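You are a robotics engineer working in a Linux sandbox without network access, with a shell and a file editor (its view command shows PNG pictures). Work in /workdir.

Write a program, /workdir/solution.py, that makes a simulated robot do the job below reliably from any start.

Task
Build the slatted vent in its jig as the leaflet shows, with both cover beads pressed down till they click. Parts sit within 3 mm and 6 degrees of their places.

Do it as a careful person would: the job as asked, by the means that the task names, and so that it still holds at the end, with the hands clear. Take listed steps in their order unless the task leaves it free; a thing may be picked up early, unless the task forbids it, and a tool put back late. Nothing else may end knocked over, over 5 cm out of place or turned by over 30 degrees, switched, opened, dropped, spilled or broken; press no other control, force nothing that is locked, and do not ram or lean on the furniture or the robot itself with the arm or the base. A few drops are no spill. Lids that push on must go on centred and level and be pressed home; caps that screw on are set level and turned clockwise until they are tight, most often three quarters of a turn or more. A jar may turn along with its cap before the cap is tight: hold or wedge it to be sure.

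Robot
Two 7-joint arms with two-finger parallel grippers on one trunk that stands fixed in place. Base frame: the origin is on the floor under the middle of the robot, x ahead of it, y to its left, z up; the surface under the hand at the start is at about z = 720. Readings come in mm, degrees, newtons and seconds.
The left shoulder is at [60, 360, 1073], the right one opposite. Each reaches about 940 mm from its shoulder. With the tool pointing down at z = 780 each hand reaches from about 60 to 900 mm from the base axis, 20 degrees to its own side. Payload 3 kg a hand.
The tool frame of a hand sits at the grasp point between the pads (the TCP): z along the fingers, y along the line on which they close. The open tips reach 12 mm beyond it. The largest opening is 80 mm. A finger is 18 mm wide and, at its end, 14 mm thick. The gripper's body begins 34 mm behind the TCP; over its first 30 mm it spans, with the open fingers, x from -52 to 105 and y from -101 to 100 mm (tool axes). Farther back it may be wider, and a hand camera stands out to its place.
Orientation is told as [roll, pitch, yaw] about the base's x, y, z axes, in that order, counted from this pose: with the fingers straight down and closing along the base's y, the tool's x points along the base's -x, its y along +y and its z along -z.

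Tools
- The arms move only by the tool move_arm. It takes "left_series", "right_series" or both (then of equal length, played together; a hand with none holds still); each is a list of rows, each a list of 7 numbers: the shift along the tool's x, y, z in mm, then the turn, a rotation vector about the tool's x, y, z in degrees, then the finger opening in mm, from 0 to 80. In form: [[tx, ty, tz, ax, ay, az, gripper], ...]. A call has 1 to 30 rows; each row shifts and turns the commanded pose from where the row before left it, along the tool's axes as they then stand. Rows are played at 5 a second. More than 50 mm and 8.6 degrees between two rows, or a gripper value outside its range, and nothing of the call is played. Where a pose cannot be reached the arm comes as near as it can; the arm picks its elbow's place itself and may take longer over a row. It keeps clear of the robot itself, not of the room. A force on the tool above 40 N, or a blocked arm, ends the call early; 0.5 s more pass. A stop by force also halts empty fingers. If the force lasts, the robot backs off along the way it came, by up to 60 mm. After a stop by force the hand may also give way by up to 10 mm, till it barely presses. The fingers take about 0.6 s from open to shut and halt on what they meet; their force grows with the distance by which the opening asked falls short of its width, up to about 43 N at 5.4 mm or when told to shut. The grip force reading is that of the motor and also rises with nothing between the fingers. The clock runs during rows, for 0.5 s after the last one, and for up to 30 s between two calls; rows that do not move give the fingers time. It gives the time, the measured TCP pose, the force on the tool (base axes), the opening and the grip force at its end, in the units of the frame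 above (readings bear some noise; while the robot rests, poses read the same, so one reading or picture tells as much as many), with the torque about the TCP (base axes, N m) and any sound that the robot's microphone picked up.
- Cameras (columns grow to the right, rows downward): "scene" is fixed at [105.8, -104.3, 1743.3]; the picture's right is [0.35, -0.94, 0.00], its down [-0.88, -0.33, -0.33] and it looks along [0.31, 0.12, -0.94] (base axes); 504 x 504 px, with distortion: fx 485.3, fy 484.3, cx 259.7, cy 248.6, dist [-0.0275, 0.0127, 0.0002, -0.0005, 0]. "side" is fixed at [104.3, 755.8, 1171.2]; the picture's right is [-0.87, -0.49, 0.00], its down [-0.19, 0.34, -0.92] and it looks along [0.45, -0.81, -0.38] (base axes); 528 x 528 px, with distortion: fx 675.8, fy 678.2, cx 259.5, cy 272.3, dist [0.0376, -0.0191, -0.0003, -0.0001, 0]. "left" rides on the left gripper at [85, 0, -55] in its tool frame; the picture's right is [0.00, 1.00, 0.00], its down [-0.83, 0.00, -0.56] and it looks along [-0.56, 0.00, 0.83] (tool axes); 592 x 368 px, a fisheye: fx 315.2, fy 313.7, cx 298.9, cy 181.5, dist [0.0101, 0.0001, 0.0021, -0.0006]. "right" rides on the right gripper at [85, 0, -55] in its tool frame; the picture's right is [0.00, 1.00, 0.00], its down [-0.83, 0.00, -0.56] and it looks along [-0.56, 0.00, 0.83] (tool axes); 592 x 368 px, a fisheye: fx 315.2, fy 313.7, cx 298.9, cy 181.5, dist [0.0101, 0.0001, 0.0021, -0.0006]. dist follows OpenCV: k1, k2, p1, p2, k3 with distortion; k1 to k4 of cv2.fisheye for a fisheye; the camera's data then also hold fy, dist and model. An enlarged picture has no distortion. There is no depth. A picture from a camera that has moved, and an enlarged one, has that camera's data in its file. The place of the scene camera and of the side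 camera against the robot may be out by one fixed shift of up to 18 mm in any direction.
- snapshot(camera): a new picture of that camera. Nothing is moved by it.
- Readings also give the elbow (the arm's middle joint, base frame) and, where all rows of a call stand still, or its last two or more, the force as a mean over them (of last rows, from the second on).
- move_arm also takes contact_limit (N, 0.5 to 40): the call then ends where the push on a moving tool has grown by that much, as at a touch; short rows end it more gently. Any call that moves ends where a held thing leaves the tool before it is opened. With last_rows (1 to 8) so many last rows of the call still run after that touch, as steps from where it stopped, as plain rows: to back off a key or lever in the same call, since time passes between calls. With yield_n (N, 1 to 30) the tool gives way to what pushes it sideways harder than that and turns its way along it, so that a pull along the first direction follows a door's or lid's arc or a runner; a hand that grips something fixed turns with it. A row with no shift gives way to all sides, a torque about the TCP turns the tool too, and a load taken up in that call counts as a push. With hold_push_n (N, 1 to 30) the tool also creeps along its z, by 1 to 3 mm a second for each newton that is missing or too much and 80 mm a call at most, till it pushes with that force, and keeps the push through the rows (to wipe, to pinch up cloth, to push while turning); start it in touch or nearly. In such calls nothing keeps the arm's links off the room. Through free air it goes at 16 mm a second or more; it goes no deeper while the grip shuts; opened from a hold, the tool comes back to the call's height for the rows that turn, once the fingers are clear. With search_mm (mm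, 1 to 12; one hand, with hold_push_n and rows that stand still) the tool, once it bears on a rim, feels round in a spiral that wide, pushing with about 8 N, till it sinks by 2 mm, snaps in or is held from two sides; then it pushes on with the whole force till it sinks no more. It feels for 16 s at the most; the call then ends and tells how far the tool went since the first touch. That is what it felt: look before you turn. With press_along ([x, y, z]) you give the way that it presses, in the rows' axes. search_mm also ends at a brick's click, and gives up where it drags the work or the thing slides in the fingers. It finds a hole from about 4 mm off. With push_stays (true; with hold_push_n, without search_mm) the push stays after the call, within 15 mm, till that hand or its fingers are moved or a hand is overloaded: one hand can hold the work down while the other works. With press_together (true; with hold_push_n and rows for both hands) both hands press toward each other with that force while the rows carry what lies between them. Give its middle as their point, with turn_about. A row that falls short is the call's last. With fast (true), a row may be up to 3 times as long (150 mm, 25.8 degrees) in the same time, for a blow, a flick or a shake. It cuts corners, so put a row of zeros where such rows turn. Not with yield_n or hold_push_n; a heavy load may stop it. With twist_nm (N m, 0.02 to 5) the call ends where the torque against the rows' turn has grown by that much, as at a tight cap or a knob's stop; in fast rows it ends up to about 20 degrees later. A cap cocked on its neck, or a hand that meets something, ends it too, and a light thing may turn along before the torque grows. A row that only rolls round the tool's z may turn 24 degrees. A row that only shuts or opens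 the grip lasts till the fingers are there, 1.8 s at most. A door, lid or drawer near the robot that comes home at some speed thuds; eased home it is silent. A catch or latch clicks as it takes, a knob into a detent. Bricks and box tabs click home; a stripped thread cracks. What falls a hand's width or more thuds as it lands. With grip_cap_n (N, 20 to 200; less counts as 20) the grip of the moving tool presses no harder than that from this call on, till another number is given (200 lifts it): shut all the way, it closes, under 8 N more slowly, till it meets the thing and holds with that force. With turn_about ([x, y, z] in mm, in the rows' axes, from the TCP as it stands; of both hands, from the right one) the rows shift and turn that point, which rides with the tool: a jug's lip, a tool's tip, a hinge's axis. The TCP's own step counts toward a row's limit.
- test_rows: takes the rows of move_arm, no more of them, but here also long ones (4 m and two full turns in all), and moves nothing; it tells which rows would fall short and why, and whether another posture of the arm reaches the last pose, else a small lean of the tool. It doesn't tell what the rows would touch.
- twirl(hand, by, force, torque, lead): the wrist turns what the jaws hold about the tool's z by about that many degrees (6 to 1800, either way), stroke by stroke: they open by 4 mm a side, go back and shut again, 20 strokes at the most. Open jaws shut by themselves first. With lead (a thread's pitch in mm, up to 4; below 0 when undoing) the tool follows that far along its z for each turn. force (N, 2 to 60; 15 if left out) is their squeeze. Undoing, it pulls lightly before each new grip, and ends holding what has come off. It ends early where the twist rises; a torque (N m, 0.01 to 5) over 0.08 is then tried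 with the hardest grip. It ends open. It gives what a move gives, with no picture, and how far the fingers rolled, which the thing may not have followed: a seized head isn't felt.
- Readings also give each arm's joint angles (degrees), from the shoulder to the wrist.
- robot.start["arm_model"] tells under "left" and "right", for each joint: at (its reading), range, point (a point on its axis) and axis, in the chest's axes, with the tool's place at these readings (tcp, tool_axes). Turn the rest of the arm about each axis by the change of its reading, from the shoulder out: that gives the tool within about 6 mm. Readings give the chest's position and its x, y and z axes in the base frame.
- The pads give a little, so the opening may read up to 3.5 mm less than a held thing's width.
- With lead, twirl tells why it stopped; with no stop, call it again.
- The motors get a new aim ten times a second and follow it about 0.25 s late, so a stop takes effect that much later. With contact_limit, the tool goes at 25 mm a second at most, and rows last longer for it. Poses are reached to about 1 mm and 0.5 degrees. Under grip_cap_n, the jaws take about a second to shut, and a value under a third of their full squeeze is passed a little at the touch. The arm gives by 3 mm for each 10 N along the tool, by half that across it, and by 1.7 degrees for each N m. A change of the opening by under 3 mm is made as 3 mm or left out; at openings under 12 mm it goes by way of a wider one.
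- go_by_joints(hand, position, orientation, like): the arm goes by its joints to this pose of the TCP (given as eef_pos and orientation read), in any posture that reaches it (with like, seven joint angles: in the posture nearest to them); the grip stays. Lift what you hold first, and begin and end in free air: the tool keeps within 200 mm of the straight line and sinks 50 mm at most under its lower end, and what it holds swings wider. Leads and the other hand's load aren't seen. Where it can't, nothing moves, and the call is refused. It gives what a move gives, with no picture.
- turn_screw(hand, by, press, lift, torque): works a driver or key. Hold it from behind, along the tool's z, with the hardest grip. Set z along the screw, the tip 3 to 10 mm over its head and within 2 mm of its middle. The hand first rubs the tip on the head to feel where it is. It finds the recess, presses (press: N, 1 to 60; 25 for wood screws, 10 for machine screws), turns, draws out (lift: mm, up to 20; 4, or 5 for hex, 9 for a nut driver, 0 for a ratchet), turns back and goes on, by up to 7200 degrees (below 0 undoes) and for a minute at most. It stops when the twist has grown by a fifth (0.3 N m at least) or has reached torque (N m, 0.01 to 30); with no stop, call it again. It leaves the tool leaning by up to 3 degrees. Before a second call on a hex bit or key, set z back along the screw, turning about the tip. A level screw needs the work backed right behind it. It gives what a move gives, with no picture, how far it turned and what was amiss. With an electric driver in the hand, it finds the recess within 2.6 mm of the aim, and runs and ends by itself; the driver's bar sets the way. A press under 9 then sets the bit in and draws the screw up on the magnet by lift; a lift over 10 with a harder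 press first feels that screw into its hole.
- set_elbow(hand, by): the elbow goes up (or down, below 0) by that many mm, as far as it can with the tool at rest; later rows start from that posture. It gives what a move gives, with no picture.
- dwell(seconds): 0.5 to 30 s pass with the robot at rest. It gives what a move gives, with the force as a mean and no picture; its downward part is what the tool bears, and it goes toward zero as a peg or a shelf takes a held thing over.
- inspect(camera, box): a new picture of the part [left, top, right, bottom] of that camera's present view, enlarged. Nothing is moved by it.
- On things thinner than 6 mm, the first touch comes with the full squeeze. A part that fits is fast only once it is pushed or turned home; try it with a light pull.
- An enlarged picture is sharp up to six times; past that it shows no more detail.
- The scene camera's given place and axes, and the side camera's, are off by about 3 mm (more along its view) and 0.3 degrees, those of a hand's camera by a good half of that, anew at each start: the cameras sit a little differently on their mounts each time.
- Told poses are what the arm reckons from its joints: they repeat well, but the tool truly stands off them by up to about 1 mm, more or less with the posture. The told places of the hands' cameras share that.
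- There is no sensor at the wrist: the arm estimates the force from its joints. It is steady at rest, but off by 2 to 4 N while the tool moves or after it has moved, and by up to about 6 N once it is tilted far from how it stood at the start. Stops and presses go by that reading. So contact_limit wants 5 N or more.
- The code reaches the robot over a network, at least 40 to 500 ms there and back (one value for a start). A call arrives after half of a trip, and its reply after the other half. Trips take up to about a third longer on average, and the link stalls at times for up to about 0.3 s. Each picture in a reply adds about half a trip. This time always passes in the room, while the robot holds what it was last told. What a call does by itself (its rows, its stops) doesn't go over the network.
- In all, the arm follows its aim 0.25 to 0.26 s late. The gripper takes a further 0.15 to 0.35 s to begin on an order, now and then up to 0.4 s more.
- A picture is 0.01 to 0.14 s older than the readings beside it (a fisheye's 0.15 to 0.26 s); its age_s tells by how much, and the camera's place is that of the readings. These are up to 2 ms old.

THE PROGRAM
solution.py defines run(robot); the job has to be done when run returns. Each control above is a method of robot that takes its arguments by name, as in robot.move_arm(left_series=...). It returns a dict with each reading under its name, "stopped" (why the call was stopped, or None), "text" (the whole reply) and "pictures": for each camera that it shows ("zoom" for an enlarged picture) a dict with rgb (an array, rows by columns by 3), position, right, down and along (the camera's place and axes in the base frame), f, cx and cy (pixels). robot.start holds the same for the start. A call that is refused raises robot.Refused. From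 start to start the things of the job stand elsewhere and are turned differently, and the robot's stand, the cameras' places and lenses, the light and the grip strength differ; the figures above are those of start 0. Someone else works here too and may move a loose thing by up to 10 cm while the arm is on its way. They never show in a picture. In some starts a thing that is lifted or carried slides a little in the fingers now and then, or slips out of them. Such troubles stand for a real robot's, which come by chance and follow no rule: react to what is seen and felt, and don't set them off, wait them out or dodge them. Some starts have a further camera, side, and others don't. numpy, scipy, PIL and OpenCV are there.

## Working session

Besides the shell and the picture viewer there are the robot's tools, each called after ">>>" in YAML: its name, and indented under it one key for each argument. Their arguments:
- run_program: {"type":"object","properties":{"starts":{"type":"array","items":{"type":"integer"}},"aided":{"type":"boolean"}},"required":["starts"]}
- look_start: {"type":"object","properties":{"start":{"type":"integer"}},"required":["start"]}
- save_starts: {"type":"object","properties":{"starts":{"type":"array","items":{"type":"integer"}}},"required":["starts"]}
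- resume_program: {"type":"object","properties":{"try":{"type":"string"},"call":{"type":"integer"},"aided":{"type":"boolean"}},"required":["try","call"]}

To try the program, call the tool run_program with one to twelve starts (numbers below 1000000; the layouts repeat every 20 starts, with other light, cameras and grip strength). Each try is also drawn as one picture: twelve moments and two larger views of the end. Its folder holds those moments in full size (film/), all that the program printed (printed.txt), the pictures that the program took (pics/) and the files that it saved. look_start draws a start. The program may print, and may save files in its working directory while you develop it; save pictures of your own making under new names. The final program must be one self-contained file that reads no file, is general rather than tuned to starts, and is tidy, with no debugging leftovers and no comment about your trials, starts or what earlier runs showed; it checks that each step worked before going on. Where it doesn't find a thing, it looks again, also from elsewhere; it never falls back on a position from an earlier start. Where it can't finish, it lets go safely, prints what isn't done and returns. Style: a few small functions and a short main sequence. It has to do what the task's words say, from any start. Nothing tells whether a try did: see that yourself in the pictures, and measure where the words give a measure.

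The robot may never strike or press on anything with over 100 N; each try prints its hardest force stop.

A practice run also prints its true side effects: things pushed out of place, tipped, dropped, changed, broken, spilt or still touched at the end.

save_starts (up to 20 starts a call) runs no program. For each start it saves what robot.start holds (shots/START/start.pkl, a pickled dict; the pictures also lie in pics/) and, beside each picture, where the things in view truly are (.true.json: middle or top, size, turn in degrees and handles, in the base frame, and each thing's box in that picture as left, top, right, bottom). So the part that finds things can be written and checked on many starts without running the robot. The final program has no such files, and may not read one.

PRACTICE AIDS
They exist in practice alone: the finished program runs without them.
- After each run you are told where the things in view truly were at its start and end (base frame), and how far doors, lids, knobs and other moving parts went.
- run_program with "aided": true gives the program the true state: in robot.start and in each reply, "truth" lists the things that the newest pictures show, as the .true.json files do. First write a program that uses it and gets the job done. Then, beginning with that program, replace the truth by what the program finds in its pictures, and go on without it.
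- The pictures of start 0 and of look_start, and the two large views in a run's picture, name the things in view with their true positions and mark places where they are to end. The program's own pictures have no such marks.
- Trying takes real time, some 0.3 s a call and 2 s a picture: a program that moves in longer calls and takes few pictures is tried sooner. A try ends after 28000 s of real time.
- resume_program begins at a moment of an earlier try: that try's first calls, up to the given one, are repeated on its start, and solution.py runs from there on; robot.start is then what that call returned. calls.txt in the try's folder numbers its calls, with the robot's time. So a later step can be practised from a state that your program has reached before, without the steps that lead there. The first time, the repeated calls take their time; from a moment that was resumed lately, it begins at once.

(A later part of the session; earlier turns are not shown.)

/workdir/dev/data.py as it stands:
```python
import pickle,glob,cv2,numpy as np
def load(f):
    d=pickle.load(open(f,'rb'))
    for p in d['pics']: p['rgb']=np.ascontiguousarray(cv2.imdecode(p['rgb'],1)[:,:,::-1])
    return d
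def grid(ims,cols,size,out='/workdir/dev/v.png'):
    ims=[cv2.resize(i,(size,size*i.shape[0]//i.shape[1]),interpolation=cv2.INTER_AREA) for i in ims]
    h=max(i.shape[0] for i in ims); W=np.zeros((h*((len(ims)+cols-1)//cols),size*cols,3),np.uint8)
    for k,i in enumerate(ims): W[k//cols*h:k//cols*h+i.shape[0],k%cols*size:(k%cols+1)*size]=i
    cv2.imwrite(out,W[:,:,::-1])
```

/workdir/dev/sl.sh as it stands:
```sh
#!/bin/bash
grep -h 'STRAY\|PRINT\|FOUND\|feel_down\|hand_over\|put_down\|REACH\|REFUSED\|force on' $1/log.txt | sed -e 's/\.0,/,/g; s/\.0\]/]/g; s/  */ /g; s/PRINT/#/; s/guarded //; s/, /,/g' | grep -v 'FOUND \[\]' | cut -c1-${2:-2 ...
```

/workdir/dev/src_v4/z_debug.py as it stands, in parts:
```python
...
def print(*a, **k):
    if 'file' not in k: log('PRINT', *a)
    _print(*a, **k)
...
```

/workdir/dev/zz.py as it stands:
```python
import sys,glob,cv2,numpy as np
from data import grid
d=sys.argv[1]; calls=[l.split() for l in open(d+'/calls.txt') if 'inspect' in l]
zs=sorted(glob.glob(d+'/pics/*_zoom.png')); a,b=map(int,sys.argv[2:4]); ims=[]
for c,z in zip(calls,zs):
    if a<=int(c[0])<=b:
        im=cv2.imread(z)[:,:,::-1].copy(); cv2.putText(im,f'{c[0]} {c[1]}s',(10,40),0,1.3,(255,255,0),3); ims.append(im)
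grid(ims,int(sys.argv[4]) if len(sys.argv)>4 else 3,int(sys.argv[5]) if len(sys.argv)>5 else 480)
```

>>> run_program:
  starts: [200,202,215,221,224,229,232,237]
  aided: true

```text
start 200: the program ran to its end; ended at 825 s after 519 calls; force stops 0; side effects: none; picture: runs/028_start200/film.png
truly, at the start (base frame, mm): far vent stile middle [622.0, 176.0, 759.0], turned -86.0 degrees; dovetailed rail middle [411.0, -359.0, 738.0], turned -58.0 degrees; dovetailed rail middle [367.0, -167.0, 755.0], turned 82.0 degrees; vent slat middle [345.0, 275.0, 754.0], turned 0.0 degrees; vent slat middle [387.0, 275.0, 754.0], turned 0.0 degrees; vent slat middle [429.0, 275.0, 754.0], turned 0.0 degrees; vent slat middle [471.0, 275.0, 754.0], turned 0.0 degrees; vent slat middle [513.0, 275.0, 754.0], turned 0.0 degrees; vent slat middle [555.0, 275.0, 754.0], turned 0.0 degrees; walnut cover bead middle [440.0, -218.0, 753.0], turned 0.0 degrees; walnut cover bead middle [440.0, -265.0, 753.0], turned 0.0 degrees; vent leaflet middle [788.0, 43.0, 853.0], turned -93.0 degrees; folded orange t-shirt middle [470.0, 611.0, 749.0], turned -89.0 degrees; folded orange t-shirt middle [476.0, 603.0, 729.0], turned -91.0 degrees; vent kit board middle [460.0, 40.0, 734.0], turned -90.0 degrees; orange t-shirt middle [774.0, 619.0, 763.0], its own corners (two of the hem, then the upper outer ends) [[684.0, 595.0, 723.0], [780.0, 630.0, 722.0], [687.0, 509.0, 729.0], [707.0, 676.0, 721.0]], the middle of its top edge [877.0, 588.0, 722.0], 12% lying open
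truly, at the end (base frame, mm): far vent stile middle [476.0, 40.0, 759.0], turned -90.0 degrees; dovetailed rail middle [400.0, 148.0, 755.0], turned -90.0 degrees; dovetailed rail middle [400.0, -68.0, 755.0], turned -90.0 degrees; vent slat middle [400.0, 115.0, 756.0], turned -90.0 degrees; vent slat middle [400.0, 55.0, 756.0], turned 90.0 degrees; vent slat middle [400.0, 85.0, 756.0], turned 90.0 degrees; vent slat middle [400.0, -5.0, 756.0], turned 90.0 degrees; vent slat middle [399.0, -35.0, 756.0], turned 90.0 degrees; vent slat middle [399.0, 25.0, 756.0], turned 90.0 degrees; walnut cover bead middle [325.0, 40.0, 778.0], turned 90.0 degrees; walnut cover bead middle [476.0, 40.0, 778.0], turned 90.0 degrees; folded orange t-shirt middle [470.0, 611.0, 749.0], turned -89.0 degrees; folded orange t-shirt middle [476.0, 603.0, 729.0], turned -91.0 degrees; orange t-shirt middle [774.0, 619.0, 763.0], its own corners (two of the hem, then the upper outer ends) [[684.0, 595.0, 723.0], [780.0, 630.0, 722.0], [687.0, 509.0, 729.0], [707.0, 676.0, 721.0]], the middle of its top edge [877.0, 588.0, 722.0], 12% lying open
DROP 1 lift 2
DROP 3 lift 1
DROP 6 carry 14
DROP 7 carry 4
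The vent is built.
calls 519 pics 101 sim 825 real 1044

start 202: the program ran to its end; ended at 1205 s after 628 calls; force stops 0; side effects: none; picture: runs/028_start202/film.png
truly, at the start (base frame, mm): far vent stile middle [665.0, 157.0, 759.0], turned 90.0 degrees; dovetailed rail middle [427.0, -100.0, 755.0], turned -90.0 degrees; dovetailed rail middle [593.0, -100.0, 755.0], turned -90.0 degrees; vent slat middle [395.0, 325.0, 754.0], turned 0.0 degrees; vent slat middle [437.0, 325.0, 754.0], turned 0.0 degrees; vent slat middle [479.0, 325.0, 754.0], turned 0.0 degrees; vent slat middle [521.0, 325.0, 754.0], turned 0.0 degrees; vent slat middle [563.0, 325.0, 754.0], turned 0.0 degrees; vent slat middle [605.0, 325.0, 754.0], turned 0.0 degrees; walnut cover bead middle [490.0, -168.0, 753.0], turned 0.0 degrees; walnut cover bead middle [490.0, -215.0, 753.0], turned 0.0 degrees; near vent stile middle [375.0, 90.0, 759.0], turned -90.0 degrees; vent kit board middle [510.0, 90.0, 734.0], turned -90.0 degrees; vent leaflet middle [819.0, 135.0, 853.0], turned -93.0 degrees; folded orange t-shirt middle [520.0, 661.0, 749.0], turned -89.0 degrees; folded orange t-shirt middle [526.0, 653.0, 729.0], turned -91.0 degrees
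truly, at the end (base frame, mm): far vent stile middle [525.0, 90.0, 759.0], turned -90.0 degrees; dovetailed rail middle [450.0, -18.0, 755.0], turned -90.0 degrees; dovetailed rail middle [451.0, 198.0, 755.0], turned -90.0 degrees; vent slat middle [395.0, 325.0, 754.0], turned 0.0 degrees; vent slat middle [437.0, 325.0, 754.0], turned 0.0 degrees; vent slat middle [479.0, 325.0, 754.0], turned 0.0 degrees; vent slat middle [521.0, 328.0, 754.0], turned 0.0 degrees; vent slat middle [557.0, 325.0, 752.0], turned 177.0 degrees; vent slat middle [605.0, 323.0, 754.0], turned 0.0 degrees; walnut cover bead middle [490.0, -168.0, 753.0], turned 0.0 degrees; walnut cover bead middle [490.0, -215.0, 753.0], turned 0.0 degrees; folded orange t-shirt middle [520.0, 661.0, 749.0], turned -89.0 degrees; folded orange t-shirt middle [526.0, 653.0, 729.0], turned -91.0 degrees
DROP 0 carry 12
left arm stopped: stopped in row 17 (left hand): the held thing left the tool; the commanded pose is now the measured one
left arm stopped: stopped in row 3 (left hand): the held thing left the tool; the commanded pose is now the measured one
DROP 1 carry 6
the rail is not in the fingers
DROP 3 topple 7
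the fingers do not get down beside the fallen part
the fingers do not get down beside the fallen part
the fingers do not get down beside the fallen part
the fingers do not get down beside the fallen part
the fingers do not get down beside the fallen part
the fingers do not get down beside the fallen part
the fingers do not get down beside the fallen part
a slat could not be fitted. Not fitted: slat, slat, slat, slat, slat, slat, cover bead, cover bead
calls 628 pics 72 sim 1205 real 1299

start 215: the program ran to its end; ended at 1168 s after 704 calls; force stops 1, the hardest at 40 N; side effects: none; picture: runs/028_start215/film.png
truly, at the start (base frame, mm): far vent stile middle [760.0, 40.0, 759.0], turned -90.0 degrees; dovetailed rail middle [648.0, -304.0, 738.0], turned 90.0 degrees; dovetailed rail middle [743.0, -150.0, 755.0], turned -90.0 degrees; vent slat middle [545.0, 275.0, 754.0], turned 0.0 degrees; vent slat middle [587.0, 275.0, 754.0], turned 0.0 degrees; vent slat middle [629.0, 275.0, 754.0], turned 0.0 degrees; vent slat middle [671.0, 275.0, 754.0], turned 0.0 degrees; vent slat middle [713.0, 275.0, 754.0], turned 0.0 degrees; vent slat middle [755.0, 275.0, 754.0], turned 0.0 degrees; walnut cover bead middle [640.0, -218.0, 753.0], turned 0.0 degrees; walnut cover bead middle [640.0, -265.0, 753.0], turned 0.0 degrees; folded orange t-shirt middle [670.0, 611.0, 749.0], turned -89.0 degrees; folded orange t-shirt middle [676.0, 603.0, 729.0], turned -91.0 degrees; near vent stile middle [525.0, 40.0, 759.0], turned -90.0 degrees; vent kit board middle [660.0, 40.0, 734.0], turned -90.0 degrees
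truly, at the end (base frame, mm): far vent stile middle [676.0, 40.0, 759.0], turned -90.0 degrees; dovetailed rail middle [600.0, -68.0, 755.0], turned 90.0 degrees; dovetailed rail middle [600.0, 148.0, 755.0], turned -90.0 degrees; vent slat middle [600.0, -35.0, 756.0], turned 90.0 degrees; vent slat middle [600.0, 25.0, 756.0], turned 90.0 degrees; vent slat middle [600.0, -5.0, 756.0], turned 90.0 degrees; vent slat middle [600.0, 85.0, 756.0], turned 90.0 degrees; vent slat middle [600.0, 55.0, 756.0], turned 90.0 degrees; vent slat middle [599.0, 115.0, 756.0], turned -90.0 degrees; walnut cover bead middle [640.0, -218.0, 753.0], turned 0.0 degrees; walnut cover bead middle [642.0, -313.0, 724.0], turned 3.0 degrees; folded orange t-shirt middle [670.0, 611.0, 749.0], turned -89.0 degrees; folded orange t-shirt middle [676.0, 603.0, 729.0], turned -91.0 degrees
DROP 0 lift 1
DROP 3 carry 10
DROP 5 carry 15
DROP 6 carry 12
DROP 9 topple 7
the fingers do not get down beside the cover bead
the fingers do not get down beside the cover bead
the fingers do not get down beside the cover bead
the fingers do not get down beside the cover bead
the fingers do not get down beside the cover bead
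right arm stopped: stopped in row 1 (right hand): the force on the tool passed its limit at 40 N (the readings are from after the stop); the commanded pose is now the measured one
the fingers do not get down beside the cover bead
a cover bead could not be fitted. Not fitted: cover bead, cover bead
calls 704 pics 128 sim 1168 real 1397

start 221: the program ran to its end; ended at 797 s after 546 calls; force stops 0; side effects: none; picture: runs/028_start221/film.png
truly, at the start (base frame, mm): far vent stile middle [610.0, -10.0, 759.0], turned -90.0 degrees; dovetailed rail middle [453.0, -233.0, 755.0], turned -91.0 degrees; dovetailed rail middle [490.0, -411.0, 738.0], turned 89.0 degrees; vent slat middle [395.0, 225.0, 754.0], turned 0.0 degrees; vent slat middle [437.0, 225.0, 754.0], turned 0.0 degrees; vent slat middle [479.0, 225.0, 754.0], turned 0.0 degrees; vent slat middle [521.0, 225.0, 754.0], turned 0.0 degrees; vent slat middle [563.0, 225.0, 754.0], turned 0.0 degrees; vent slat middle [605.0, 225.0, 754.0], turned 0.0 degrees; walnut cover bead middle [490.0, -268.0, 753.0], turned 0.0 degrees; walnut cover bead middle [490.0, -315.0, 753.0], turned 0.0 degrees; vent leaflet middle [827.0, 57.0, 853.0], turned -92.0 degrees; folded orange t-shirt middle [520.0, 561.0, 749.0], turned -89.0 degrees; folded orange t-shirt middle [526.0, 553.0, 729.0], turned -91.0 degrees; vent kit board middle [510.0, -10.0, 734.0], turned -90.0 degrees; orange t-shirt middle [825.0, 569.0, 763.0], its own corners (two of the hem, then the upper outer ends) [[734.0, 545.0, 723.0], [830.0, 580.0, 722.0], [737.0, 459.0, 729.0], [757.0, 626.0, 721.0]], the middle of its top edge [928.0, 537.0, 722.0], 12% lying open
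truly, at the end (base frame, mm): far vent stile middle [524.0, -10.0, 759.0], turned -90.0 degrees; dovetailed rail middle [450.0, -118.0, 755.0], turned -90.0 degrees; dovetailed rail middle [448.0, 98.0, 755.0], turned 90.0 degrees; vent slat middle [448.0, 65.0, 756.0], turned 90.0 degrees; vent slat middle [448.0, 35.0, 756.0], turned 90.0 degrees; vent slat middle [448.0, 5.0, 756.0], turned 90.0 degrees; vent slat middle [448.0, -25.0, 756.0], turned -90.0 degrees; vent slat middle [449.0, -55.0, 756.0], turned -90.0 degrees; vent slat middle [449.0, -85.0, 756.0], turned 90.0 degrees; walnut cover bead middle [373.0, -10.0, 778.0], turned 90.0 degrees; walnut cover bead middle [524.0, -10.0, 778.0], turned 90.0 degrees; folded orange t-shirt middle [520.0, 561.0, 749.0], turned -89.0 degrees; folded orange t-shirt middle [526.0, 553.0, 729.0], turned -91.0 degrees
DROP 1 lift 3
the fingers do not get down beside the rail
DROP 2 carry 16
DROP 3 carry 6
DROP 4 carry 2
DROP 5 topple 7
The vent is built.
calls 546 pics 103 sim 796 real 1042

start 224: the program ran to its end; ended at 1730 s after 980 calls; force stops 0; side effects: none; picture: runs/028_start224/film.png
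truly, at the start (base frame, mm): far vent stile middle [610.0, 40.0, 759.0], turned -90.0 degrees; dovetailed rail middle [427.0, -150.0, 755.0], turned -90.0 degrees; dovetailed rail middle [593.0, -150.0, 755.0], turned -90.0 degrees; vent slat middle [395.0, 275.0, 754.0], turned 0.0 degrees; vent slat middle [437.0, 275.0, 754.0], turned 0.0 degrees; vent slat middle [479.0, 275.0, 754.0], turned 0.0 degrees; vent slat middle [521.0, 275.0, 754.0], turned 0.0 degrees; vent slat middle [563.0, 275.0, 754.0], turned 0.0 degrees; vent slat middle [605.0, 275.0, 754.0], turned 0.0 degrees; walnut cover bead middle [490.0, -218.0, 753.0], turned 0.0 degrees; walnut cover bead middle [490.0, -265.0, 753.0], turned 0.0 degrees; vent kit board middle [510.0, 40.0, 734.0], turned -90.0 degrees; near vent stile middle [375.0, 40.0, 759.0], turned -90.0 degrees; folded orange t-shirt middle [520.0, 611.0, 749.0], turned -89.0 degrees; vent leaflet middle [824.0, 46.0, 853.0], turned -94.0 degrees; folded orange t-shirt middle [526.0, 603.0, 729.0], turned -91.0 degrees
truly, at the end (base frame, mm): far vent stile middle [549.0, 34.0, 771.0], turned -90.0 degrees; dovetailed rail middle [473.0, -74.0, 761.0], turned -90.0 degrees; dovetailed rail middle [473.0, 142.0, 761.0], turned -90.0 degrees; vent slat middle [472.0, -41.0, 762.0], turned 94.0 degrees; vent slat middle [472.0, 49.0, 762.0], turned -86.0 degrees; vent slat middle [472.0, 19.0, 762.0], turned 94.0 degrees; vent slat middle [472.0, 109.0, 762.0], turned 94.0 degrees; vent slat middle [472.0, 79.0, 762.0], turned 94.0 degrees; vent slat middle [472.0, -11.0, 762.0], turned 94.0 degrees; walnut cover bead middle [511.0, -223.0, 753.0], turned 0.0 degrees; walnut cover bead middle [615.0, 39.0, 741.0],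 turned 90.0 degrees; folded orange t-shirt middle [520.0, 611.0, 749.0], turned -89.0 degrees; folded orange t-shirt middle [526.0, 603.0, 729.0], turned -91.0 degrees
DROP 0 carry 2
DROP 1 carry 6
DROP 2 carry 1
DROP 8 carry 14
the slat does not sit in its place
the fingers do not get down beside the slat
the slat does not sit in its place
the cover bead does not sit in its place
the cover bead does not go in
the fingers do not get down beside the fallen part
the fingers do not get down beside the fallen part
the fingers do not get down beside the fallen part
the fingers do not get down beside the fallen part
the fingers do not get down beside the fallen part
the fingers do not get down beside the fallen part
a cover bead could not be fitted. Not fitted: cover bead, cover bead
calls 980 pics 140 sim 1730 real 1964

start 229: the program ran to its end; ended at 1113 s after 672 calls; force stops 0; side effects: none; picture: runs/028_start229/film.png
truly, at the start (base frame, mm): far vent stile middle [660.0, 90.0, 759.0], turned -90.0 degrees; dovetailed rail middle [550.0, -305.0, 738.0], turned -38.0 degrees; dovetailed rail middle [587.0, -119.0, 755.0], turned -91.0 degrees; vent slat middle [445.0, 325.0, 754.0], turned 0.0 degrees; vent slat middle [487.0, 325.0, 754.0], turned 0.0 degrees; vent slat middle [529.0, 325.0, 754.0], turned 0.0 degrees; vent slat middle [571.0, 325.0, 754.0], turned 0.0 degrees; vent slat middle [613.0, 325.0, 754.0], turned 0.0 degrees; vent slat middle [655.0, 325.0, 754.0], turned 0.0 degrees; walnut cover bead middle [540.0, -168.0, 753.0], turned 0.0 degrees; walnut cover bead middle [540.0, -215.0, 753.0], turned 0.0 degrees; near vent stile middle [425.0, 90.0, 759.0], turned -90.0 degrees; vent kit board middle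 [560.0, 90.0, 734.0], turned -90.0 degrees; vent leaflet middle [851.0, 182.0, 853.0], turned -87.0 degrees
truly, at the end (base frame, mm): far vent stile middle [576.0, 91.0, 759.0], turned -90.0 degrees; dovetailed rail middle [501.0, 199.0, 756.0], turned -90.0 degrees; dovetailed rail middle [501.0, -17.0, 755.0], turned -90.0 degrees; vent slat middle [445.0, 325.0, 754.0], turned 0.0 degrees; vent slat middle [501.0, 163.0, 761.0], turned 89.0 degrees; vent slat middle [529.0, 346.0, 754.0], turned 0.0 degrees; vent slat middle [500.0, 133.0, 752.0], turned -98.0 degrees; vent slat middle [500.0, 46.0, 757.0], turned 90.0 degrees; vent slat middle [501.0, 75.0, 757.0], turned 90.0 degrees; walnut cover bead middle [540.0, -168.0, 753.0], turned 0.0 degrees; walnut cover bead middle [540.0, -215.0, 753.0], turned 0.0 degrees; folded orange t-shirt middle [570.0, 661.0, 749.0], turned -89.0 degrees; folded orange t-shirt middle [576.0, 653.0, 729.0], turned -91.0 degrees
DROP 1 carry 6
DROP 5 lift 1
DROP 6 carry 10
the other hand does not get the part
the slat does not sit in its place
the slat does not go in
the slat does not go in
the slat does not go in
the fallen part is not in the fingers
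the slat does not go in
a slat could not be fitted. Not fitted: slat, slat, slat, cover bead, cover bead
calls 672 pics 123 sim 1112 real 1526

start 232: the program ran to its end; ended at 1055 s after 663 calls; force stops 0; side effects: none; picture: runs/028_start232/film.png
truly, at the start (base frame, mm): far vent stile middle [560.0, -10.0, 759.0], turned -90.0 degrees; dovetailed rail middle [377.0, -200.0, 755.0], turned -90.0 degrees; dovetailed rail middle [561.0, -199.0, 755.0], turned 81.0 degrees; vent slat middle [345.0, 225.0, 754.0], turned 0.0 degrees; vent slat middle [387.0, 225.0, 754.0], turned 0.0 degrees; vent slat middle [429.0, 225.0, 754.0], turned 0.0 degrees; vent slat middle [471.0, 225.0, 754.0], turned 0.0 degrees; vent slat middle [513.0, 225.0, 754.0], turned 0.0 degrees; vent slat middle [555.0, 225.0, 754.0], turned 0.0 degrees; walnut cover bead middle [440.0, -268.0, 753.0], turned 0.0 degrees; walnut cover bead middle [440.0, -315.0, 753.0], turned 0.0 degrees; vent kit board middle [460.0, -10.0, 734.0], turned -90.0 degrees; vent leaflet middle [775.0, 73.0, 853.0], turned -91.0 degrees; buffing cloth middle [798.0, -414.0, 739.0], its own corners [[778.0, -262.0, 729.0], [787.0, -424.0, 721.0], [845.0, -523.0, 721.0], [724.0, -386.0, 721.0]], 27% lying open; near vent stile middle [325.0, -10.0, 759.0], turned -90.0 degrees
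truly, at the end (base frame, mm): far vent stile middle [476.0, -9.0, 759.0], turned -90.0 degrees; dovetailed rail middle [401.0, -117.0, 755.0], turned 90.0 degrees; dovetailed rail middle [401.0, 99.0, 755.0], turned 90.0 degrees; vent slat middle [401.0, -25.0, 756.0], turned 90.0 degrees; vent slat middle [401.0, -55.0, 756.0], turned 90.0 degrees; vent slat middle [400.0, -85.0, 756.0], turned 90.0 degrees; vent slat middle [400.0, 65.0, 756.0], turned -90.0 degrees; vent slat middle [400.0, 35.0, 756.0], turned 90.0 degrees; vent slat middle [400.0, 5.0, 756.0], turned 90.0 degrees; walnut cover bead middle [476.0, -9.0, 778.0], turned 90.0 degrees; walnut cover bead middle [325.0, -9.0, 778.0], turned 90.0 degrees; folded orange t-shirt middle [470.0, 561.0, 749.0], turned -89.0 degrees; folded orange t-shirt middle [476.0, 553.0, 729.0], turned -91.0 degrees; orange t-shirt middle [775.0, 569.0, 763.0], its own corners (two of the hem, then the upper outer ends) [[684.0, 545.0, 723.0], [780.0, 580.0, 722.0], [687.0, 459.0, 729.0], [707.0, 626.0, 721.0]], the middle of its top edge [878.0, 537.0, 722.0], 12% lying open
DROP 2 carry 10
DROP 3 topple 7
the fingers do not get down beside the fallen part
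DROP 6 carry 5
DROP 8 topple 7
DROP 10 lift 1
The vent is built.
calls 663 pics 106 sim 1055 real 1282

start 237: the program ran to its end; ended at 813 s after 544 calls; force stops 1, the hardest at 40 N; side effects: none; picture: runs/028_start237/film.png
truly, at the start (base frame, mm): far vent stile middle [560.0, -10.0, 759.0], turned -90.0 degrees; dovetailed rail middle [377.0, -200.0, 755.0], turned -90.0 degrees; dovetailed rail middle [543.0, -200.0, 755.0], turned -90.0 degrees; vent slat middle [345.0, 225.0, 754.0], turned 0.0 degrees; vent slat middle [387.0, 225.0, 754.0], turned 0.0 degrees; vent slat middle [429.0, 225.0, 754.0], turned 0.0 degrees; vent slat middle [471.0, 225.0, 754.0], turned 0.0 degrees; vent slat middle [513.0, 225.0, 754.0], turned 0.0 degrees; vent slat middle [555.0, 225.0, 754.0], turned 0.0 degrees; walnut cover bead middle [440.0, -268.0, 753.0], turned 0.0 degrees; walnut cover bead middle [440.0, -315.0, 753.0], turned 0.0 degrees; vent leaflet middle [779.0, 101.0, 853.0], turned -85.0 degrees; vent kit board middle [460.0, -10.0, 734.0], turned -90.0 degrees; buffing cloth middle [798.0, -414.0, 739.0], its own corners [[778.0, -262.0, 729.0], [787.0, -424.0, 721.0], [845.0, -523.0, 721.0], [724.0, -386.0, 721.0]], 27% lying open; near vent stile middle [325.0, -10.0, 759.0], turned -90.0 degrees; folded orange t-shirt middle [470.0, 561.0, 749.0], turned -89.0 degrees
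truly, at the end (base frame, mm): far vent stile middle [476.0, -10.0, 759.0], turned -90.0 degrees; dovetailed rail middle [400.0, -119.0, 755.0], turned 90.0 degrees; dovetailed rail middle [400.0, 98.0, 755.0], turned -90.0 degrees; vent slat middle [400.0, 4.0, 756.0], turned -90.0 degrees; vent slat middle [399.0, 34.0, 756.0], turned -90.0 degrees; vent slat middle [399.0, -26.0, 756.0], turned 90.0 degrees; vent slat middle [399.0, -86.0, 756.0], turned 90.0 degrees; vent slat middle [400.0, 64.0, 756.0], turned 90.0 degrees; vent slat middle [400.0, -56.0, 756.0], turned 90.0 degrees; walnut cover bead middle [325.0, -11.0, 778.0], turned 90.0 degrees; walnut cover bead middle [476.0, -10.0, 778.0], turned 90.0 degrees; folded orange t-shirt middle [470.0, 561.0, 749.0], turned -89.0 degrees; folded orange t-shirt middle [476.0, 553.0, 729.0], turned -91.0 degrees; orange t-shirt middle [775.0, 569.0, 763.0], its own corners (two of the hem, then the upper outer ends) [[684.0, 545.0, 723.0], [780.0, 580.0, 722.0], [687.0, 459.0, 729.0], [707.0, 626.0, 721.0]], the middle of its top edge [878.0, 537.0, 722.0], 12% lying open
DROP 0 carry 2
DROP 1 lift 3
DROP 2 carry 7
DROP 7 topple 7
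DROP 9 carry 2
The vent is built.
calls 544 pics 103 sim 813 real 1059
```

```bash
cd /workdir/runs; echo 224; ../dev/sl.sh 028_start224 210 | grep -v 'call ' | sed -n '/DROP 8/,$p' | head -24; echo 229; ../dev/sl.sh 028_start229 210 | grep -v 'call ' | sed -n '/DROP 5/,$p' | head -30
```

```text
224
524.2 # DROP 8 carry 14
545.1 FOUND 0.66
545.1 STRAY slat views 74 spot [451. 16. 816.] -> [ 452. 18. 795. -42. -6. -172.] | slat est-true [0. 0.3 0.8] tilt 44 TRUTH [([449,29,781],93,44)]
628.5 # the slat does not sit in its place
644.2 STRAY slat views 83 spot [450. 44. 825.] -> None TRUTH []
713.4 # the fingers do not get down beside the slat
729.8 STRAY slat views 95 spot [434. 54. 783.] -> None TRUTH []
750.1 # the slat does not sit in its place
766.4 STRAY slat views 100 spot [451. 44. 825.] -> None TRUTH []
844.2 # the cover bead does not sit in its place
866.1 FOUND 0.55
866.1 STRAY bead views 111 spot [524. 40. 838.] -> [523. 35. 782. -1. 0. 90.] | bead est-true [ 0.1 -0.4 -0. ] tilt 0 TRUTH []
979.7 # the cover bead does not go in
1006.5 FOUND 0.47
1006.5 STRAY bead views 125 spot [525. 40. 797.] -> [554. 36. 776. 64. 0. 90.] | stile est-true [ 7.9 -0.4 4. ] tilt 8 TRUTH []
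1109.9 # the fingers do not get down beside the fallen part
1126.7 FOUND 0.48
1126.7 STRAY bead views 128 spot [560. 38. 801.] -> [556. 35. 776. 71. 0. 90.] | stile est-true [7.7 0.2 4.4] tilt 4 TRUTH []
1231.6 # the fingers do not get down beside the fallen part
1248.5 FOUND 0.46
1248.5 STRAY bead views 131 spot [562. 38. 801.] -> [557. 35. 776. 71. -0. 90.] | stile est-true [ 7.7 -0.3 3.6] tilt 4 TRUTH []
1352.9 # the fingers do not get down beside the fallen part
1369.8 FOUND 0.50
1369.8 STRAY bead views 134 spot [566. 38. 799.] -> [558. 35. 776. 71. 0. 90.] | stile est-true [ 7.5 -0.5 3.4] tilt 3 TRUTH []
229
281.4 # DROP 5 lift 1
301.7 STRAY slat views 42 spot [530. 324. 819.] -> None TRUTH []
348.7 # DROP 6 carry 10
368.0 FOUND 0.65
368.0 STRAY slat views 50 spot [506. 141. 835.] -> [513. 150. 764. 82. 11. 146.] | slat est-true [1.2 0.2 1.2] tilt 82 TRUTH [([502,135,760],0,82)]
429.8 # the other hand does not get the part
459.9 STRAY slat views 53 spot [431. -51. 904.] -> None TRUTH [([503,136,760],0,82)]
521.5 # the slat does not sit in its place
539.5 STRAY slat views 63 spot [502. 154. 826.] -> None TRUTH [([501,154,770],90,42),([501,135,759],-36,90)]
646.8 # the slat does not go in
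675.2 STRAY slat views 78 spot [501. 131. 811.] -> None TRUTH [([500,133,752],-101,101)]
778.3 # the slat does not go in
809.0 STRAY slat views 93 spot [502. 131. 811.] -> None TRUTH [([501,163,761],90,42),([500,133,752],-100,101)]
917.4 # the slat does not go in
950.0 FOUND 0.55
950.0 STRAY slat views 108 spot [500. 131. 812.] -> [487. 187. 781. -89. -4. -1.] | slat est-true [-14. 6.8 19.6] tilt 42 TRUTH [([501,163,761],90,42),([500,133,752],-99,101)]
974.6 # the fallen part is not in the fingers
996.9 STRAY slat views 111 spot [538. 168. 794.] -> None TRUTH [([501,163,761],90,42),([500,133,752],-99,101)]
1097.9 # the slat does not go in
1097.9 # a slat could not be fitted. Not fitted: slat,slat,slat,cover bead,cover bead
```

```bash
cd /workdir/runs; echo 202; ../dev/sl.sh 028_start202 210 | grep -v 'call ' | sed -n '/DROP 3/,$p' | head -14;  echo 215; ../dev/sl.sh 028_start215 210 | sed -n '/DROP 9/,$p' | head -12; grep -h 'passed its' -A1 028_start237/log.txt 028_start215/log.txt | cut -c1-170
```

```text
202
462.8 # DROP 3 topple 7
482.8 FOUND 0.63
482.8 STRAY slat views 54 spot [564. 326. 819.] -> [539. 326. 758. -87. -3. 91.] | slat est-true [-0.9 1.1 5.1] tilt 90 TRUTH [([557,325,752],177,90)]
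570.0 # the fingers do not get down beside the fallen part
586.9 FOUND 0.74
586.9 STRAY slat views 57 spot [524. 326. 785.] -> [540. 325. 753. -89. -0. 90.] | slat est-true [1. 0.2 0.8] tilt 90 TRUTH [([557,325,752],177,90)]
674.2 # the fingers do not get down beside the fallen part
691.2 FOUND 0.75
691.2 STRAY slat views 60 spot [525. 327. 785.] -> [541. 325. 753. 89. 0. -90.] | slat est-true [1.1 0.3 1. ] tilt 90 TRUTH [([557,325,752],177,90)]
779.1 # the fingers do not get down beside the fallen part
796.3 FOUND 0.71
796.3 STRAY slat views 63 spot [524. 327. 785.] -> [540. 326. 753. 89. -0. -90.] | slat est-true [0.9 0.7 1. ] tilt 90 TRUTH [([557,325,752],177,90)]
882.7 # the fingers do not get down beside the fallen part
899.7 FOUND 0.73
215
751.7 # DROP 9 topple 7
768.9 STRAY bead views 89 spot [ 640. -265. 797.] -> None TRUTH [([642,-313,724],3,180)]
811.2 call 511 stop: stopped in row 2 (right hand): the force on the tool changed by as muc heard: None [642.1,-313,749.2] [1.8,0.4,0.3]
811.2 # the fingers do not get down beside the cover bead
826.0 STRAY bead views 95 spot [ 642. -313. 749.] -> None TRUTH [([642,-313,724],3,180)]
868.2 call 543 stop: stopped in row 2 (right hand): the force on the tool changed by as muc heard: None [642,-312.6,749.3] [-0.9,-0.3,2.8]
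868.2 # the fingers do not get down beside the cover bead
883.2 STRAY bead views 101 spot [ 642. -313. 749.] -> None TRUTH [([642,-313,724],3,180)]
925.9 call 575 stop: stopped in row 2 (right hand): the force on the tool changed by as muc heard: None [642.4,-312.8,749] [-0.8,0.5,-0.7]
925.9 # the fingers do not get down beside the cover bead
941.0 STRAY bead views 107 spot [ 642. -313. 749.] -> None TRUTH [([642,-313,724],3,180)]
985.7 call 607 stop: stopped in row 2 (right hand): the force on the tool changed by as muc heard: None [642.6,-312.5,749.3] [-0.1,-2,2.8]
805.4    call 539 stop: stopped in row 16 (right hand): the force on the tool passed its limit heard: None [326.1, 49.8, 794.4] [1.4, -0.8, 0.6]
805.4    guarded _dropping_go left [ -0.14  -0.67 -14.7   -0.1    0.    -0.03] True
--
1105.9    call 670 stop: stopped in row 1 (right hand): the force on the tool passed its limit  heard: None [642.4, -313.2, 749.3] [0.9, 0.6, 1.6]
1105.9 PRINT right arm stopped: stopped in row 1 (right hand): the force on the tool passed its limit at 40 N (the readings are from after the stop); the commanded pose i
1110.7 LOOK v123 call 674 survey r w 80.2 [ 582.5 -313.1  972.    -0.1    0.3   -0.2] [  6   4  -1 130   0  47   5]
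```

```bash
cd /workdir/runs; awk '$1>540 && $1<790' 028_start224/log.txt | grep -v 'sight_jig' | sed -e 's/  */ /g' | cut -c1-150 | grep -v 'survey' | head -60
```

```text
545.1 FOUND 0.66
545.1 STRAY slat views 74 spot [451. 16. 816.] -> [ 452. 18. 795. -42. -6. -172.] | slat est-true [0. 0.3 0.8] tilt 44 TRUTH [([449.0, 29.0, 781.0], 9
569.5 guarded _dropping_go left [-0.57 0.16 -1.04 0.06 0.25 0.09] False
580.7 call 354 stop: stopped in row 10 (right hand): the force on the tool changed by as mu heard: None [610.4, 39.5, 774.8] [1.3, 2.8, 0.6]
580.7 guarded _dropping_go left [ -0.53 -0.51 -11.51 -0.26 -0.15 -0.39] True
594.4 SIGHT slat [159. 2. -1. 0. 0. 91.] q 0.91 1 | slat est-true [-0.7 -0.4 -0.2] tilt 0
601.5 LOOK v076 call 366 look_closely l w 16.2 [608.8 42. 844.5 -0.1 0.2 -89.2] [ -2 38 34 107 -30 44 -40]
601.5 best look_closely 0.93 [-0.31 0.41 -0.48 0. 0.01 -0.13] | slat est-true [-0.3 -0.1 -0.7] tilt 0
606.4 guarded _dropping_go left [-0.22 0.04 -0.17 0.3 0.3 -0.32] False
608.2 LOOK v077 call 372 pick l w 5.0 [609.7 41.4 774.2 -0.3 0. -89.2] [ 2 46 30 104 -34 39 -38]
608.2 best pick 0.85 [ 0.6 -0.04 0.84 0. 0. 0.18] | slat est-true [-0.4 -0.7 0.2] tilt 1
614.5 LOOK v078 call 375 insert l w 5.0 [449.4 16.6 815.8 29.8 2.9 1.6] [ 32 32 15 113 -28 64 67]
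614.5 best sight_grip 0.81 [-0.05 0.07 0.26 0. 0.02 0.11] | slat est-true [ 0.3 -1. 0.6] tilt 31
614.5 best sight_grip 0.91 [-0.03 0.07 0.18 0. 0. 0.11] | slat est-true [ 0.4 -1. 0.5] tilt 31
620.5 guarded _dropping_go left [ 0.46 0.56 -0.32 0.03 0.05 0.4 ] False
621.8 guarded _dropping_go left [-0.55 0.47 0.47 -0.47 -0.15 -0.06] False
621.8 LOOK v079 call 381 insert l w 5.0 [448.5 24.4 796.1 30.1 -0.2 -0. ] [ 34 33 14 116 -32 60 70]
621.8 best sight_grip 0.78 [ 0.07 0.06 -0.19 -0. -0.03 -0.21] | slat est-true [0.7 0.1 0.7] tilt 31
621.8 best sight_grip 0.91 [ 0.05 0.06 -0.12 -0. -0.01 -0.22] | slat est-true [0.7 0. 0.8] tilt 31
621.8 ENDS slat [-1.79 -1.39] [0.61 0.53] [0.73 0.34]
628.5 LOOK v080 call 385 is_seated l w 60.0 [450.4 43.5 825.1 0.3 -0.3 -0. ] [ 16 20 22 136 -18 26 52]
628.5 fit is_seated 0.50 shift [ 0. 0. -0.25 -0. -0.02 -0.01] | slat est-true [2.1 4.9 0.8] tilt 40
628.5 SEATED slat finish 0.50 [ 0. 0. -0.25 -0. -0.02 -0.01]
628.5 PRINT the slat does not sit in its place
644.2 SIGHT slat [-4. -1. -2. -0. 0. -0.] q 0.62 3 | slat est-true [ -1.7 -11.2 -1.9] tilt 40
644.2 SIGHT slat [-8. 92. -1. 0. 0. -0.] q 0.66 3 | rail est-true [ -6.3 -11.7 -0.1] tilt 0
644.2 SIGHT slat [-17. 25. -18. 0. -0. 0.] q 0.65 3 | slat est-true [-15. -15. -18.4] tilt 40
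644.2 STRAY slat views 83 spot [450. 44. 825.] -> None TRUTH []
662.5 LOOK v084 call 402 is_seated l w 60.0 [450.5 43.4 825.2 0. 0.2 0.3] [ 36 19 3 137 -2 25 40]
662.5 fit is_seated 0.52 shift [-0. 0. -0.63 -0. 0.07 0.02] | slat est-true [2. 5.2 0.5] tilt 40
662.5 SEATED slat recover 0.52 [-0. 0. -0.63 -0. 0.07 0.02]
667.3 SIGHT slat [ 98. 172. -18. 0. -0. -0.] q 0.65 1 | rail est-true [100.3 68.9 -17.1] tilt 0
667.3 SIGHT slat [140. 172. -18. -0. -0. 179.] q 0.61 1 | rail est-true [141.8 68.7 -17.2] tilt 0
673.0 LOOK v086 call 410 look_closely l w 16.1 [547.9 212.1 827.5 -0. 0.1 -0.3] [ 16 19 1 135 -1 26 17]
673.0 best look_closely 0.38 [-2.56 14.63 -1.03 -0. 0.02 -5.04] | rail est-true [ 97.8 83.6 -18.2] tilt 0
677.9 LOOK v087 call 414 look_closely l w 16.1 [590.7 211.5 827.3 0. -0.2 -0.8] [ 14 24 1 127 -1 29 16]
677.9 best look_closely 0.38 [-9.47 3.17 0.04 -0. -0. 0.09] | rail est-true [132.3 72. -17.1] tilt 0
684.6 SIGHT slat [ 91. 163. -1. -0. -0. -0.] q 0.65 1 | rail est-true [92.8 59.9 -0.1] tilt 0
691.7 LOOK v089 call 422 look_closely l w 16.1 [541.1 203.8 844.7 0. -0.2 -0.2] [ 16 16 2 136 -1 27 19]
691.7 best look_closely 0.40 [13.84 12.16 -0.14 0. 0.01 -0.59] | rail est-true [106.7 72. -0.3] tilt 0
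703.6 SIGHT slat [-2. -1. -1. 0. 0. 0.] q 0.86 1 | slat est-true [ 0.5 -11.2 -1.2] tilt 40
703.6 SIGHT slat [ -19. 24. -18. 0. -0. -180.] q 0.83 1 | slat est-true [-16.8 14.1 -18.2] tilt 40
703.6 SIGHT slat [-9. 91. -1. -0. 0. -0.] q 0.80 1 | rail est-true [ -6.7 -12.2 -0.2] tilt 0
703.6 SIGHT slat [ 4. 91. -1. -0. 0. -0.] q 0.70 1 | rail est-true [ 5.6 -12.3 -0.2] tilt 0
703.6 SIGHT slat [-10. 172. -18. 0. 0. -0.] q 0.70 1 | rail est-true [ -7.5 68.9 -17.2] tilt 0
703.6 SIGHT slat [ -16. -7. -1. 0. -0. -180.] q 0.63 1 | slat est-true [-14.3 12.8 -1.2] tilt 40
709.5 LOOK v092 call 434 look_closely l w 16.1 [448.7 38.9 843.9 -0.3 -0.1 0. ] [ 35 16 4 137 -2 27 41]
709.5 best look_closely 0.67 [-14.51 14.72 0.17 -0. -0.01 -0.1 ] | slat est-true [-14. 3.5 -1. ] tilt 40
713.4 call 437 stop: stopped in row 2 (left hand): the force on the tool changed by as much heard: None [433.8, 53.7, 783.3] [0.0, 0.0, 0.8]
713.4 guarded _dropping_go left [ 0.17 0.2 -8.8 -0.1 -0.2 -0.06] True
713.4 PRINT the fingers do not get down beside the slat
729.8 SIGHT slat [-1. -1. -1. -0. 0. -0.] q 0.78 3 | slat est-true [ 0.6 -11.3 -1.4] tilt 40
729.8 SIGHT slat [ 4. 91. -0. 0. 0. -0.] q 0.65 3 | rail est-true [ 6. -12.6 0.7] tilt 0
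729.8 STRAY slat views 95 spot [434. 54. 783.] -> None TRUTH []
747.7 LOOK v096 call 454 is_seated l w 60.0 [450.2 43.1 825.3 0.1 -0. 0.2] [ 37 19 2 137 -2 25 41]
747.7 fit is_seated 0.53 shift [-0. 0. -0.57 -0. 0.06 0.02] | slat est-true [2. 5.1 0.5] tilt 40
747.7 SEATED slat recover 0.53 [-0. 0. -0.57 -0. 0.06 0.02]
750.1 LOOK v097 call 456 is_seated l w 60.0 [450.6 44.2 825.4 -0.3 0.1 -0.2] [ 36 18 2 137 -1 25 40]
750.1 fit is_seated 0.49 shift [ 0. 0. -0.32 -0. -0.08 -0.02] | slat est-true [2.1 5. 0.7] tilt 40
750.1 SEATED slat finish 0.49 [ 0. 0. -0.32 -0. -0.08 -0.02]
```

```bash
cd /workdir/runs; awk '$1>365 && $1<461' 028_start229/log.txt | sed -e 's/  */ /g' | cut -c1-190; grep -h 'left the tool' */printed.txt | cut -c1-45 | sort | uniq -c; for f in $(grep -l 'left the tool' */log.txt); do grep -B3 'PRINT.*left the tool' $f | grep -o 'best [a-z_]* .*| [a-z]*' | awk -v f=$f '{print f, $2, $NF}'; done
```

```text
368.0 LOOK v050 call 222 survey l w 79.5 [467.3 94.9 972.2 -0.1 -0.1 49.9] [-43 -10 76 137 14 46 73]
368.0 FOUND 0.65
368.0 STRAY slat views 50 spot [506. 141. 835.] -> [513. 150. 764. 82. 11. 146.] | slat est-true [1.2 0.2 1.2] tilt 82 TRUTH [([502.0, 135.0, 760.0], 0.0, 82)]
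387.7 call 228 stop: stopped in row 6 (left hand): the force on the tool changed by as much heard: None [451.1, 163.9, 791.1] [-1.0, 0.2, 2.5]
387.7 guarded _dropping_go left [ 0.74 -0.02 -31.28 0.27 0.07 0.11] True
402.5 guarded _dropping_go left [-0.14 -0. 0.28 -0.23 0.3 -0.14] False
420.3 guarded _dropping_go left [ 0.04 0.92 -5.16 -0.4 -0.28 -0.14] False
429.8 PRINT the other hand does not get the part
437.3 call 253 stop: stopped in row 9 (right hand): the force on the tool changed by as muc heard: None [542.4, 106.9, 781.1] [0.7, 0.9, 0.6]
437.3 guarded _dropping_go left [ 1.87 -1.56 -10.22 -0. -0.1 0.01] True
447.5 LOOK v051 call 259 survey r w 79.5 [400.2 -50.2 979.3 0. 8.3 -0.1] [ 3 -6 38 137 11 54 33]
453.5 LOOK v052 call 263 survey r w 79.5 [421.1 -5.4 976.7 -6.3 5.2 -50.3] [-59 -74 81 122 71 97 47]
459.9 LOOK v053 call 267 survey r w 79.5 [421.7 -96.8 976.5 6.4 5.2 50.3] [ 18 -6 17 139 8 54 -21]
459.9 STRAY slat views 53 spot [431. -51. 904.] -> None TRUTH [([503.0, 136.0, 760.0], 0.0, 82)]
      1 Not done: left arm stopped: stopped in row 13
      1 left arm stopped: stopped in row 15 (left han
      1 left arm stopped: stopped in row 17 (left han
      1 left arm stopped: stopped in row 18 (left han
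      1 left arm stopped: stopped in row 27 (left han
      6 left arm stopped: stopped in row 3 (left hand
      2 left arm stopped: stopped in row 4 (left hand
      1 left arm stopped: stopped in row 5 (left hand
      1 left arm stopped: stopped in row 6 (left hand
      1 left arm stopped: stopped in row 7 (left hand
      1 right arm stopped: stopped in row 1 (right ha
      3 right arm stopped: stopped in row 3 (right ha
      7 right arm stopped: stopped in row 4 (right ha
      1 right arm stopped: stopped in row 8 (right ha
      1 stopped stopped in row 2 (right hand): the he
012_start15/log.txt sight_grip slat
018_start118/log.txt pick stile
018_start118/log.txt pick rail
018_start118/log.txt pick rail
018_start124/log.txt pick rail
018_start124/log.txt pick slat
018_start130/log.txt pick slat
022_start213/log.txt pick stile
023_start200/log.txt pick rail
023_start202/log.txt pick stile
023_start207/log.txt pick rail
023_start207/log.txt pick rail
026_start100/log.txt pick bead
026_start103/log.txt pick rail
026_start118/log.txt pick bead
028_start202/log.txt pick stile
```

```bash
cd /workdir/runs; grep 'sight_jig\|DROP\|SEATED' 028_start224/log.txt | sed -e 's/  */ /g' | awk '$1>430 && $1<670' | cut -c1-120; cd ../dev; python - <<'E'
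import pickle, numpy as np
for n in ('v070_is_seated', 'v071_insert', 'v072_survey','v074_survey', 'v075_survey', 'v078_insert', 'v080_is_seated'):
    import glob
    for f in glob.glob(f'/workdir/runs/028_start224/{n[:4]}_*.pkl'):
        d = pickle.load(open(f, 'rb')); print(f[-20:], [(t['name'][:4], t['centre'], t['tilt']) for t in d['truth'] if 'stile' in t['name'] or 'board' in t['name']])
E
python zz.py ../runs/028_start224 325 386 4 400
```

```text
446.4 fit sight_jig 0.69 shift [-0.36 -0.59 0.62 -0.1 -0.07 0.06] 
460.1 fit sight_jig 0.76 shift [-0.26 0.16 0.84 0.02 -0.03 0.07] 
460.1 SEATED slat finish 0.75 [-0. 0. -0.26 -0. 0.01 0. ]
485.8 fit sight_jig 0.81 shift [-0.43 -0.16 0.38 -0.05 -0.07 0.14] 
497.4 fit sight_jig 0.70 shift [-0.54 -0.27 0.86 -0.03 -0.06 0.04] 
497.4 SEATED slat finish 0.75 [-0. 0. -0.52 -0. 0.1 0.03]
524.2 PRINT DROP 8 carry 14
614.5 fit sight_jig 0.63 shift [-2.06 -4.76 0.09 -0.07 -0.02 -0.01] 
628.5 fit sight_jig 0.38 shift [-2.29 0.28 0.26 -0.01 -0.09 -0.06] 
628.5 SEATED slat finish 0.50 [ 0. 0. -0.25 -0. -0.02 -0.01]
662.5 fit sight_jig 0.41 shift [-2.21 0.7 0.15 0. -0.08 -0.02] 
662.5 SEATED slat recover 0.52 [-0. 0. -0.63 -0. 0.07 0.02]
070_look_closely.pkl [('far ', [526.0, 40.0, 759.0], 0), ('near', [374.0, 40.0, 759.0], 0), ('vent', [510.0, 40.0, 734.0], 0)]
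art224/v071_pick.pkl [('far ', [526.0, 40.0, 759.0], 0), ('near', [374.0, 40.0, 759.0], 0), ('vent', [510.0, 40.0, 734.0], 0)]
t224/v072_survey.pkl [('far ', [526.0, 40.0, 759.0], 0), ('near', [374.0, 40.0, 759.0], 0), ('vent', [510.0, 40.0, 734.0], 0)]
t224/v074_survey.pkl [('far ', [526.0, 40.0, 759.0], 0), ('near', [374.0, 40.0, 759.0], 0), ('vent', [510.0, 40.0, 734.0], 0)]
t224/v075_survey.pkl [('far ', [523.0, 35.0, 759.0], 0), ('vent', [507.0, 36.0, 734.0], 0), ('near', [373.0, 36.0, 759.0], 0)]
t224/v078_insert.pkl [('far ', [523.0, 35.0, 759.0], 0), ('near', [373.0, 36.0, 759.0], 0), ('vent', [507.0, 36.0, 734.0], 0)]
4/v080_is_seated.pkl [('far ', [523.0, 35.0, 759.0], 0), ('near', [373.0, 35.0, 759.0], 0), ('vent', [507.0, 36.0, 734.0], 0)]
```

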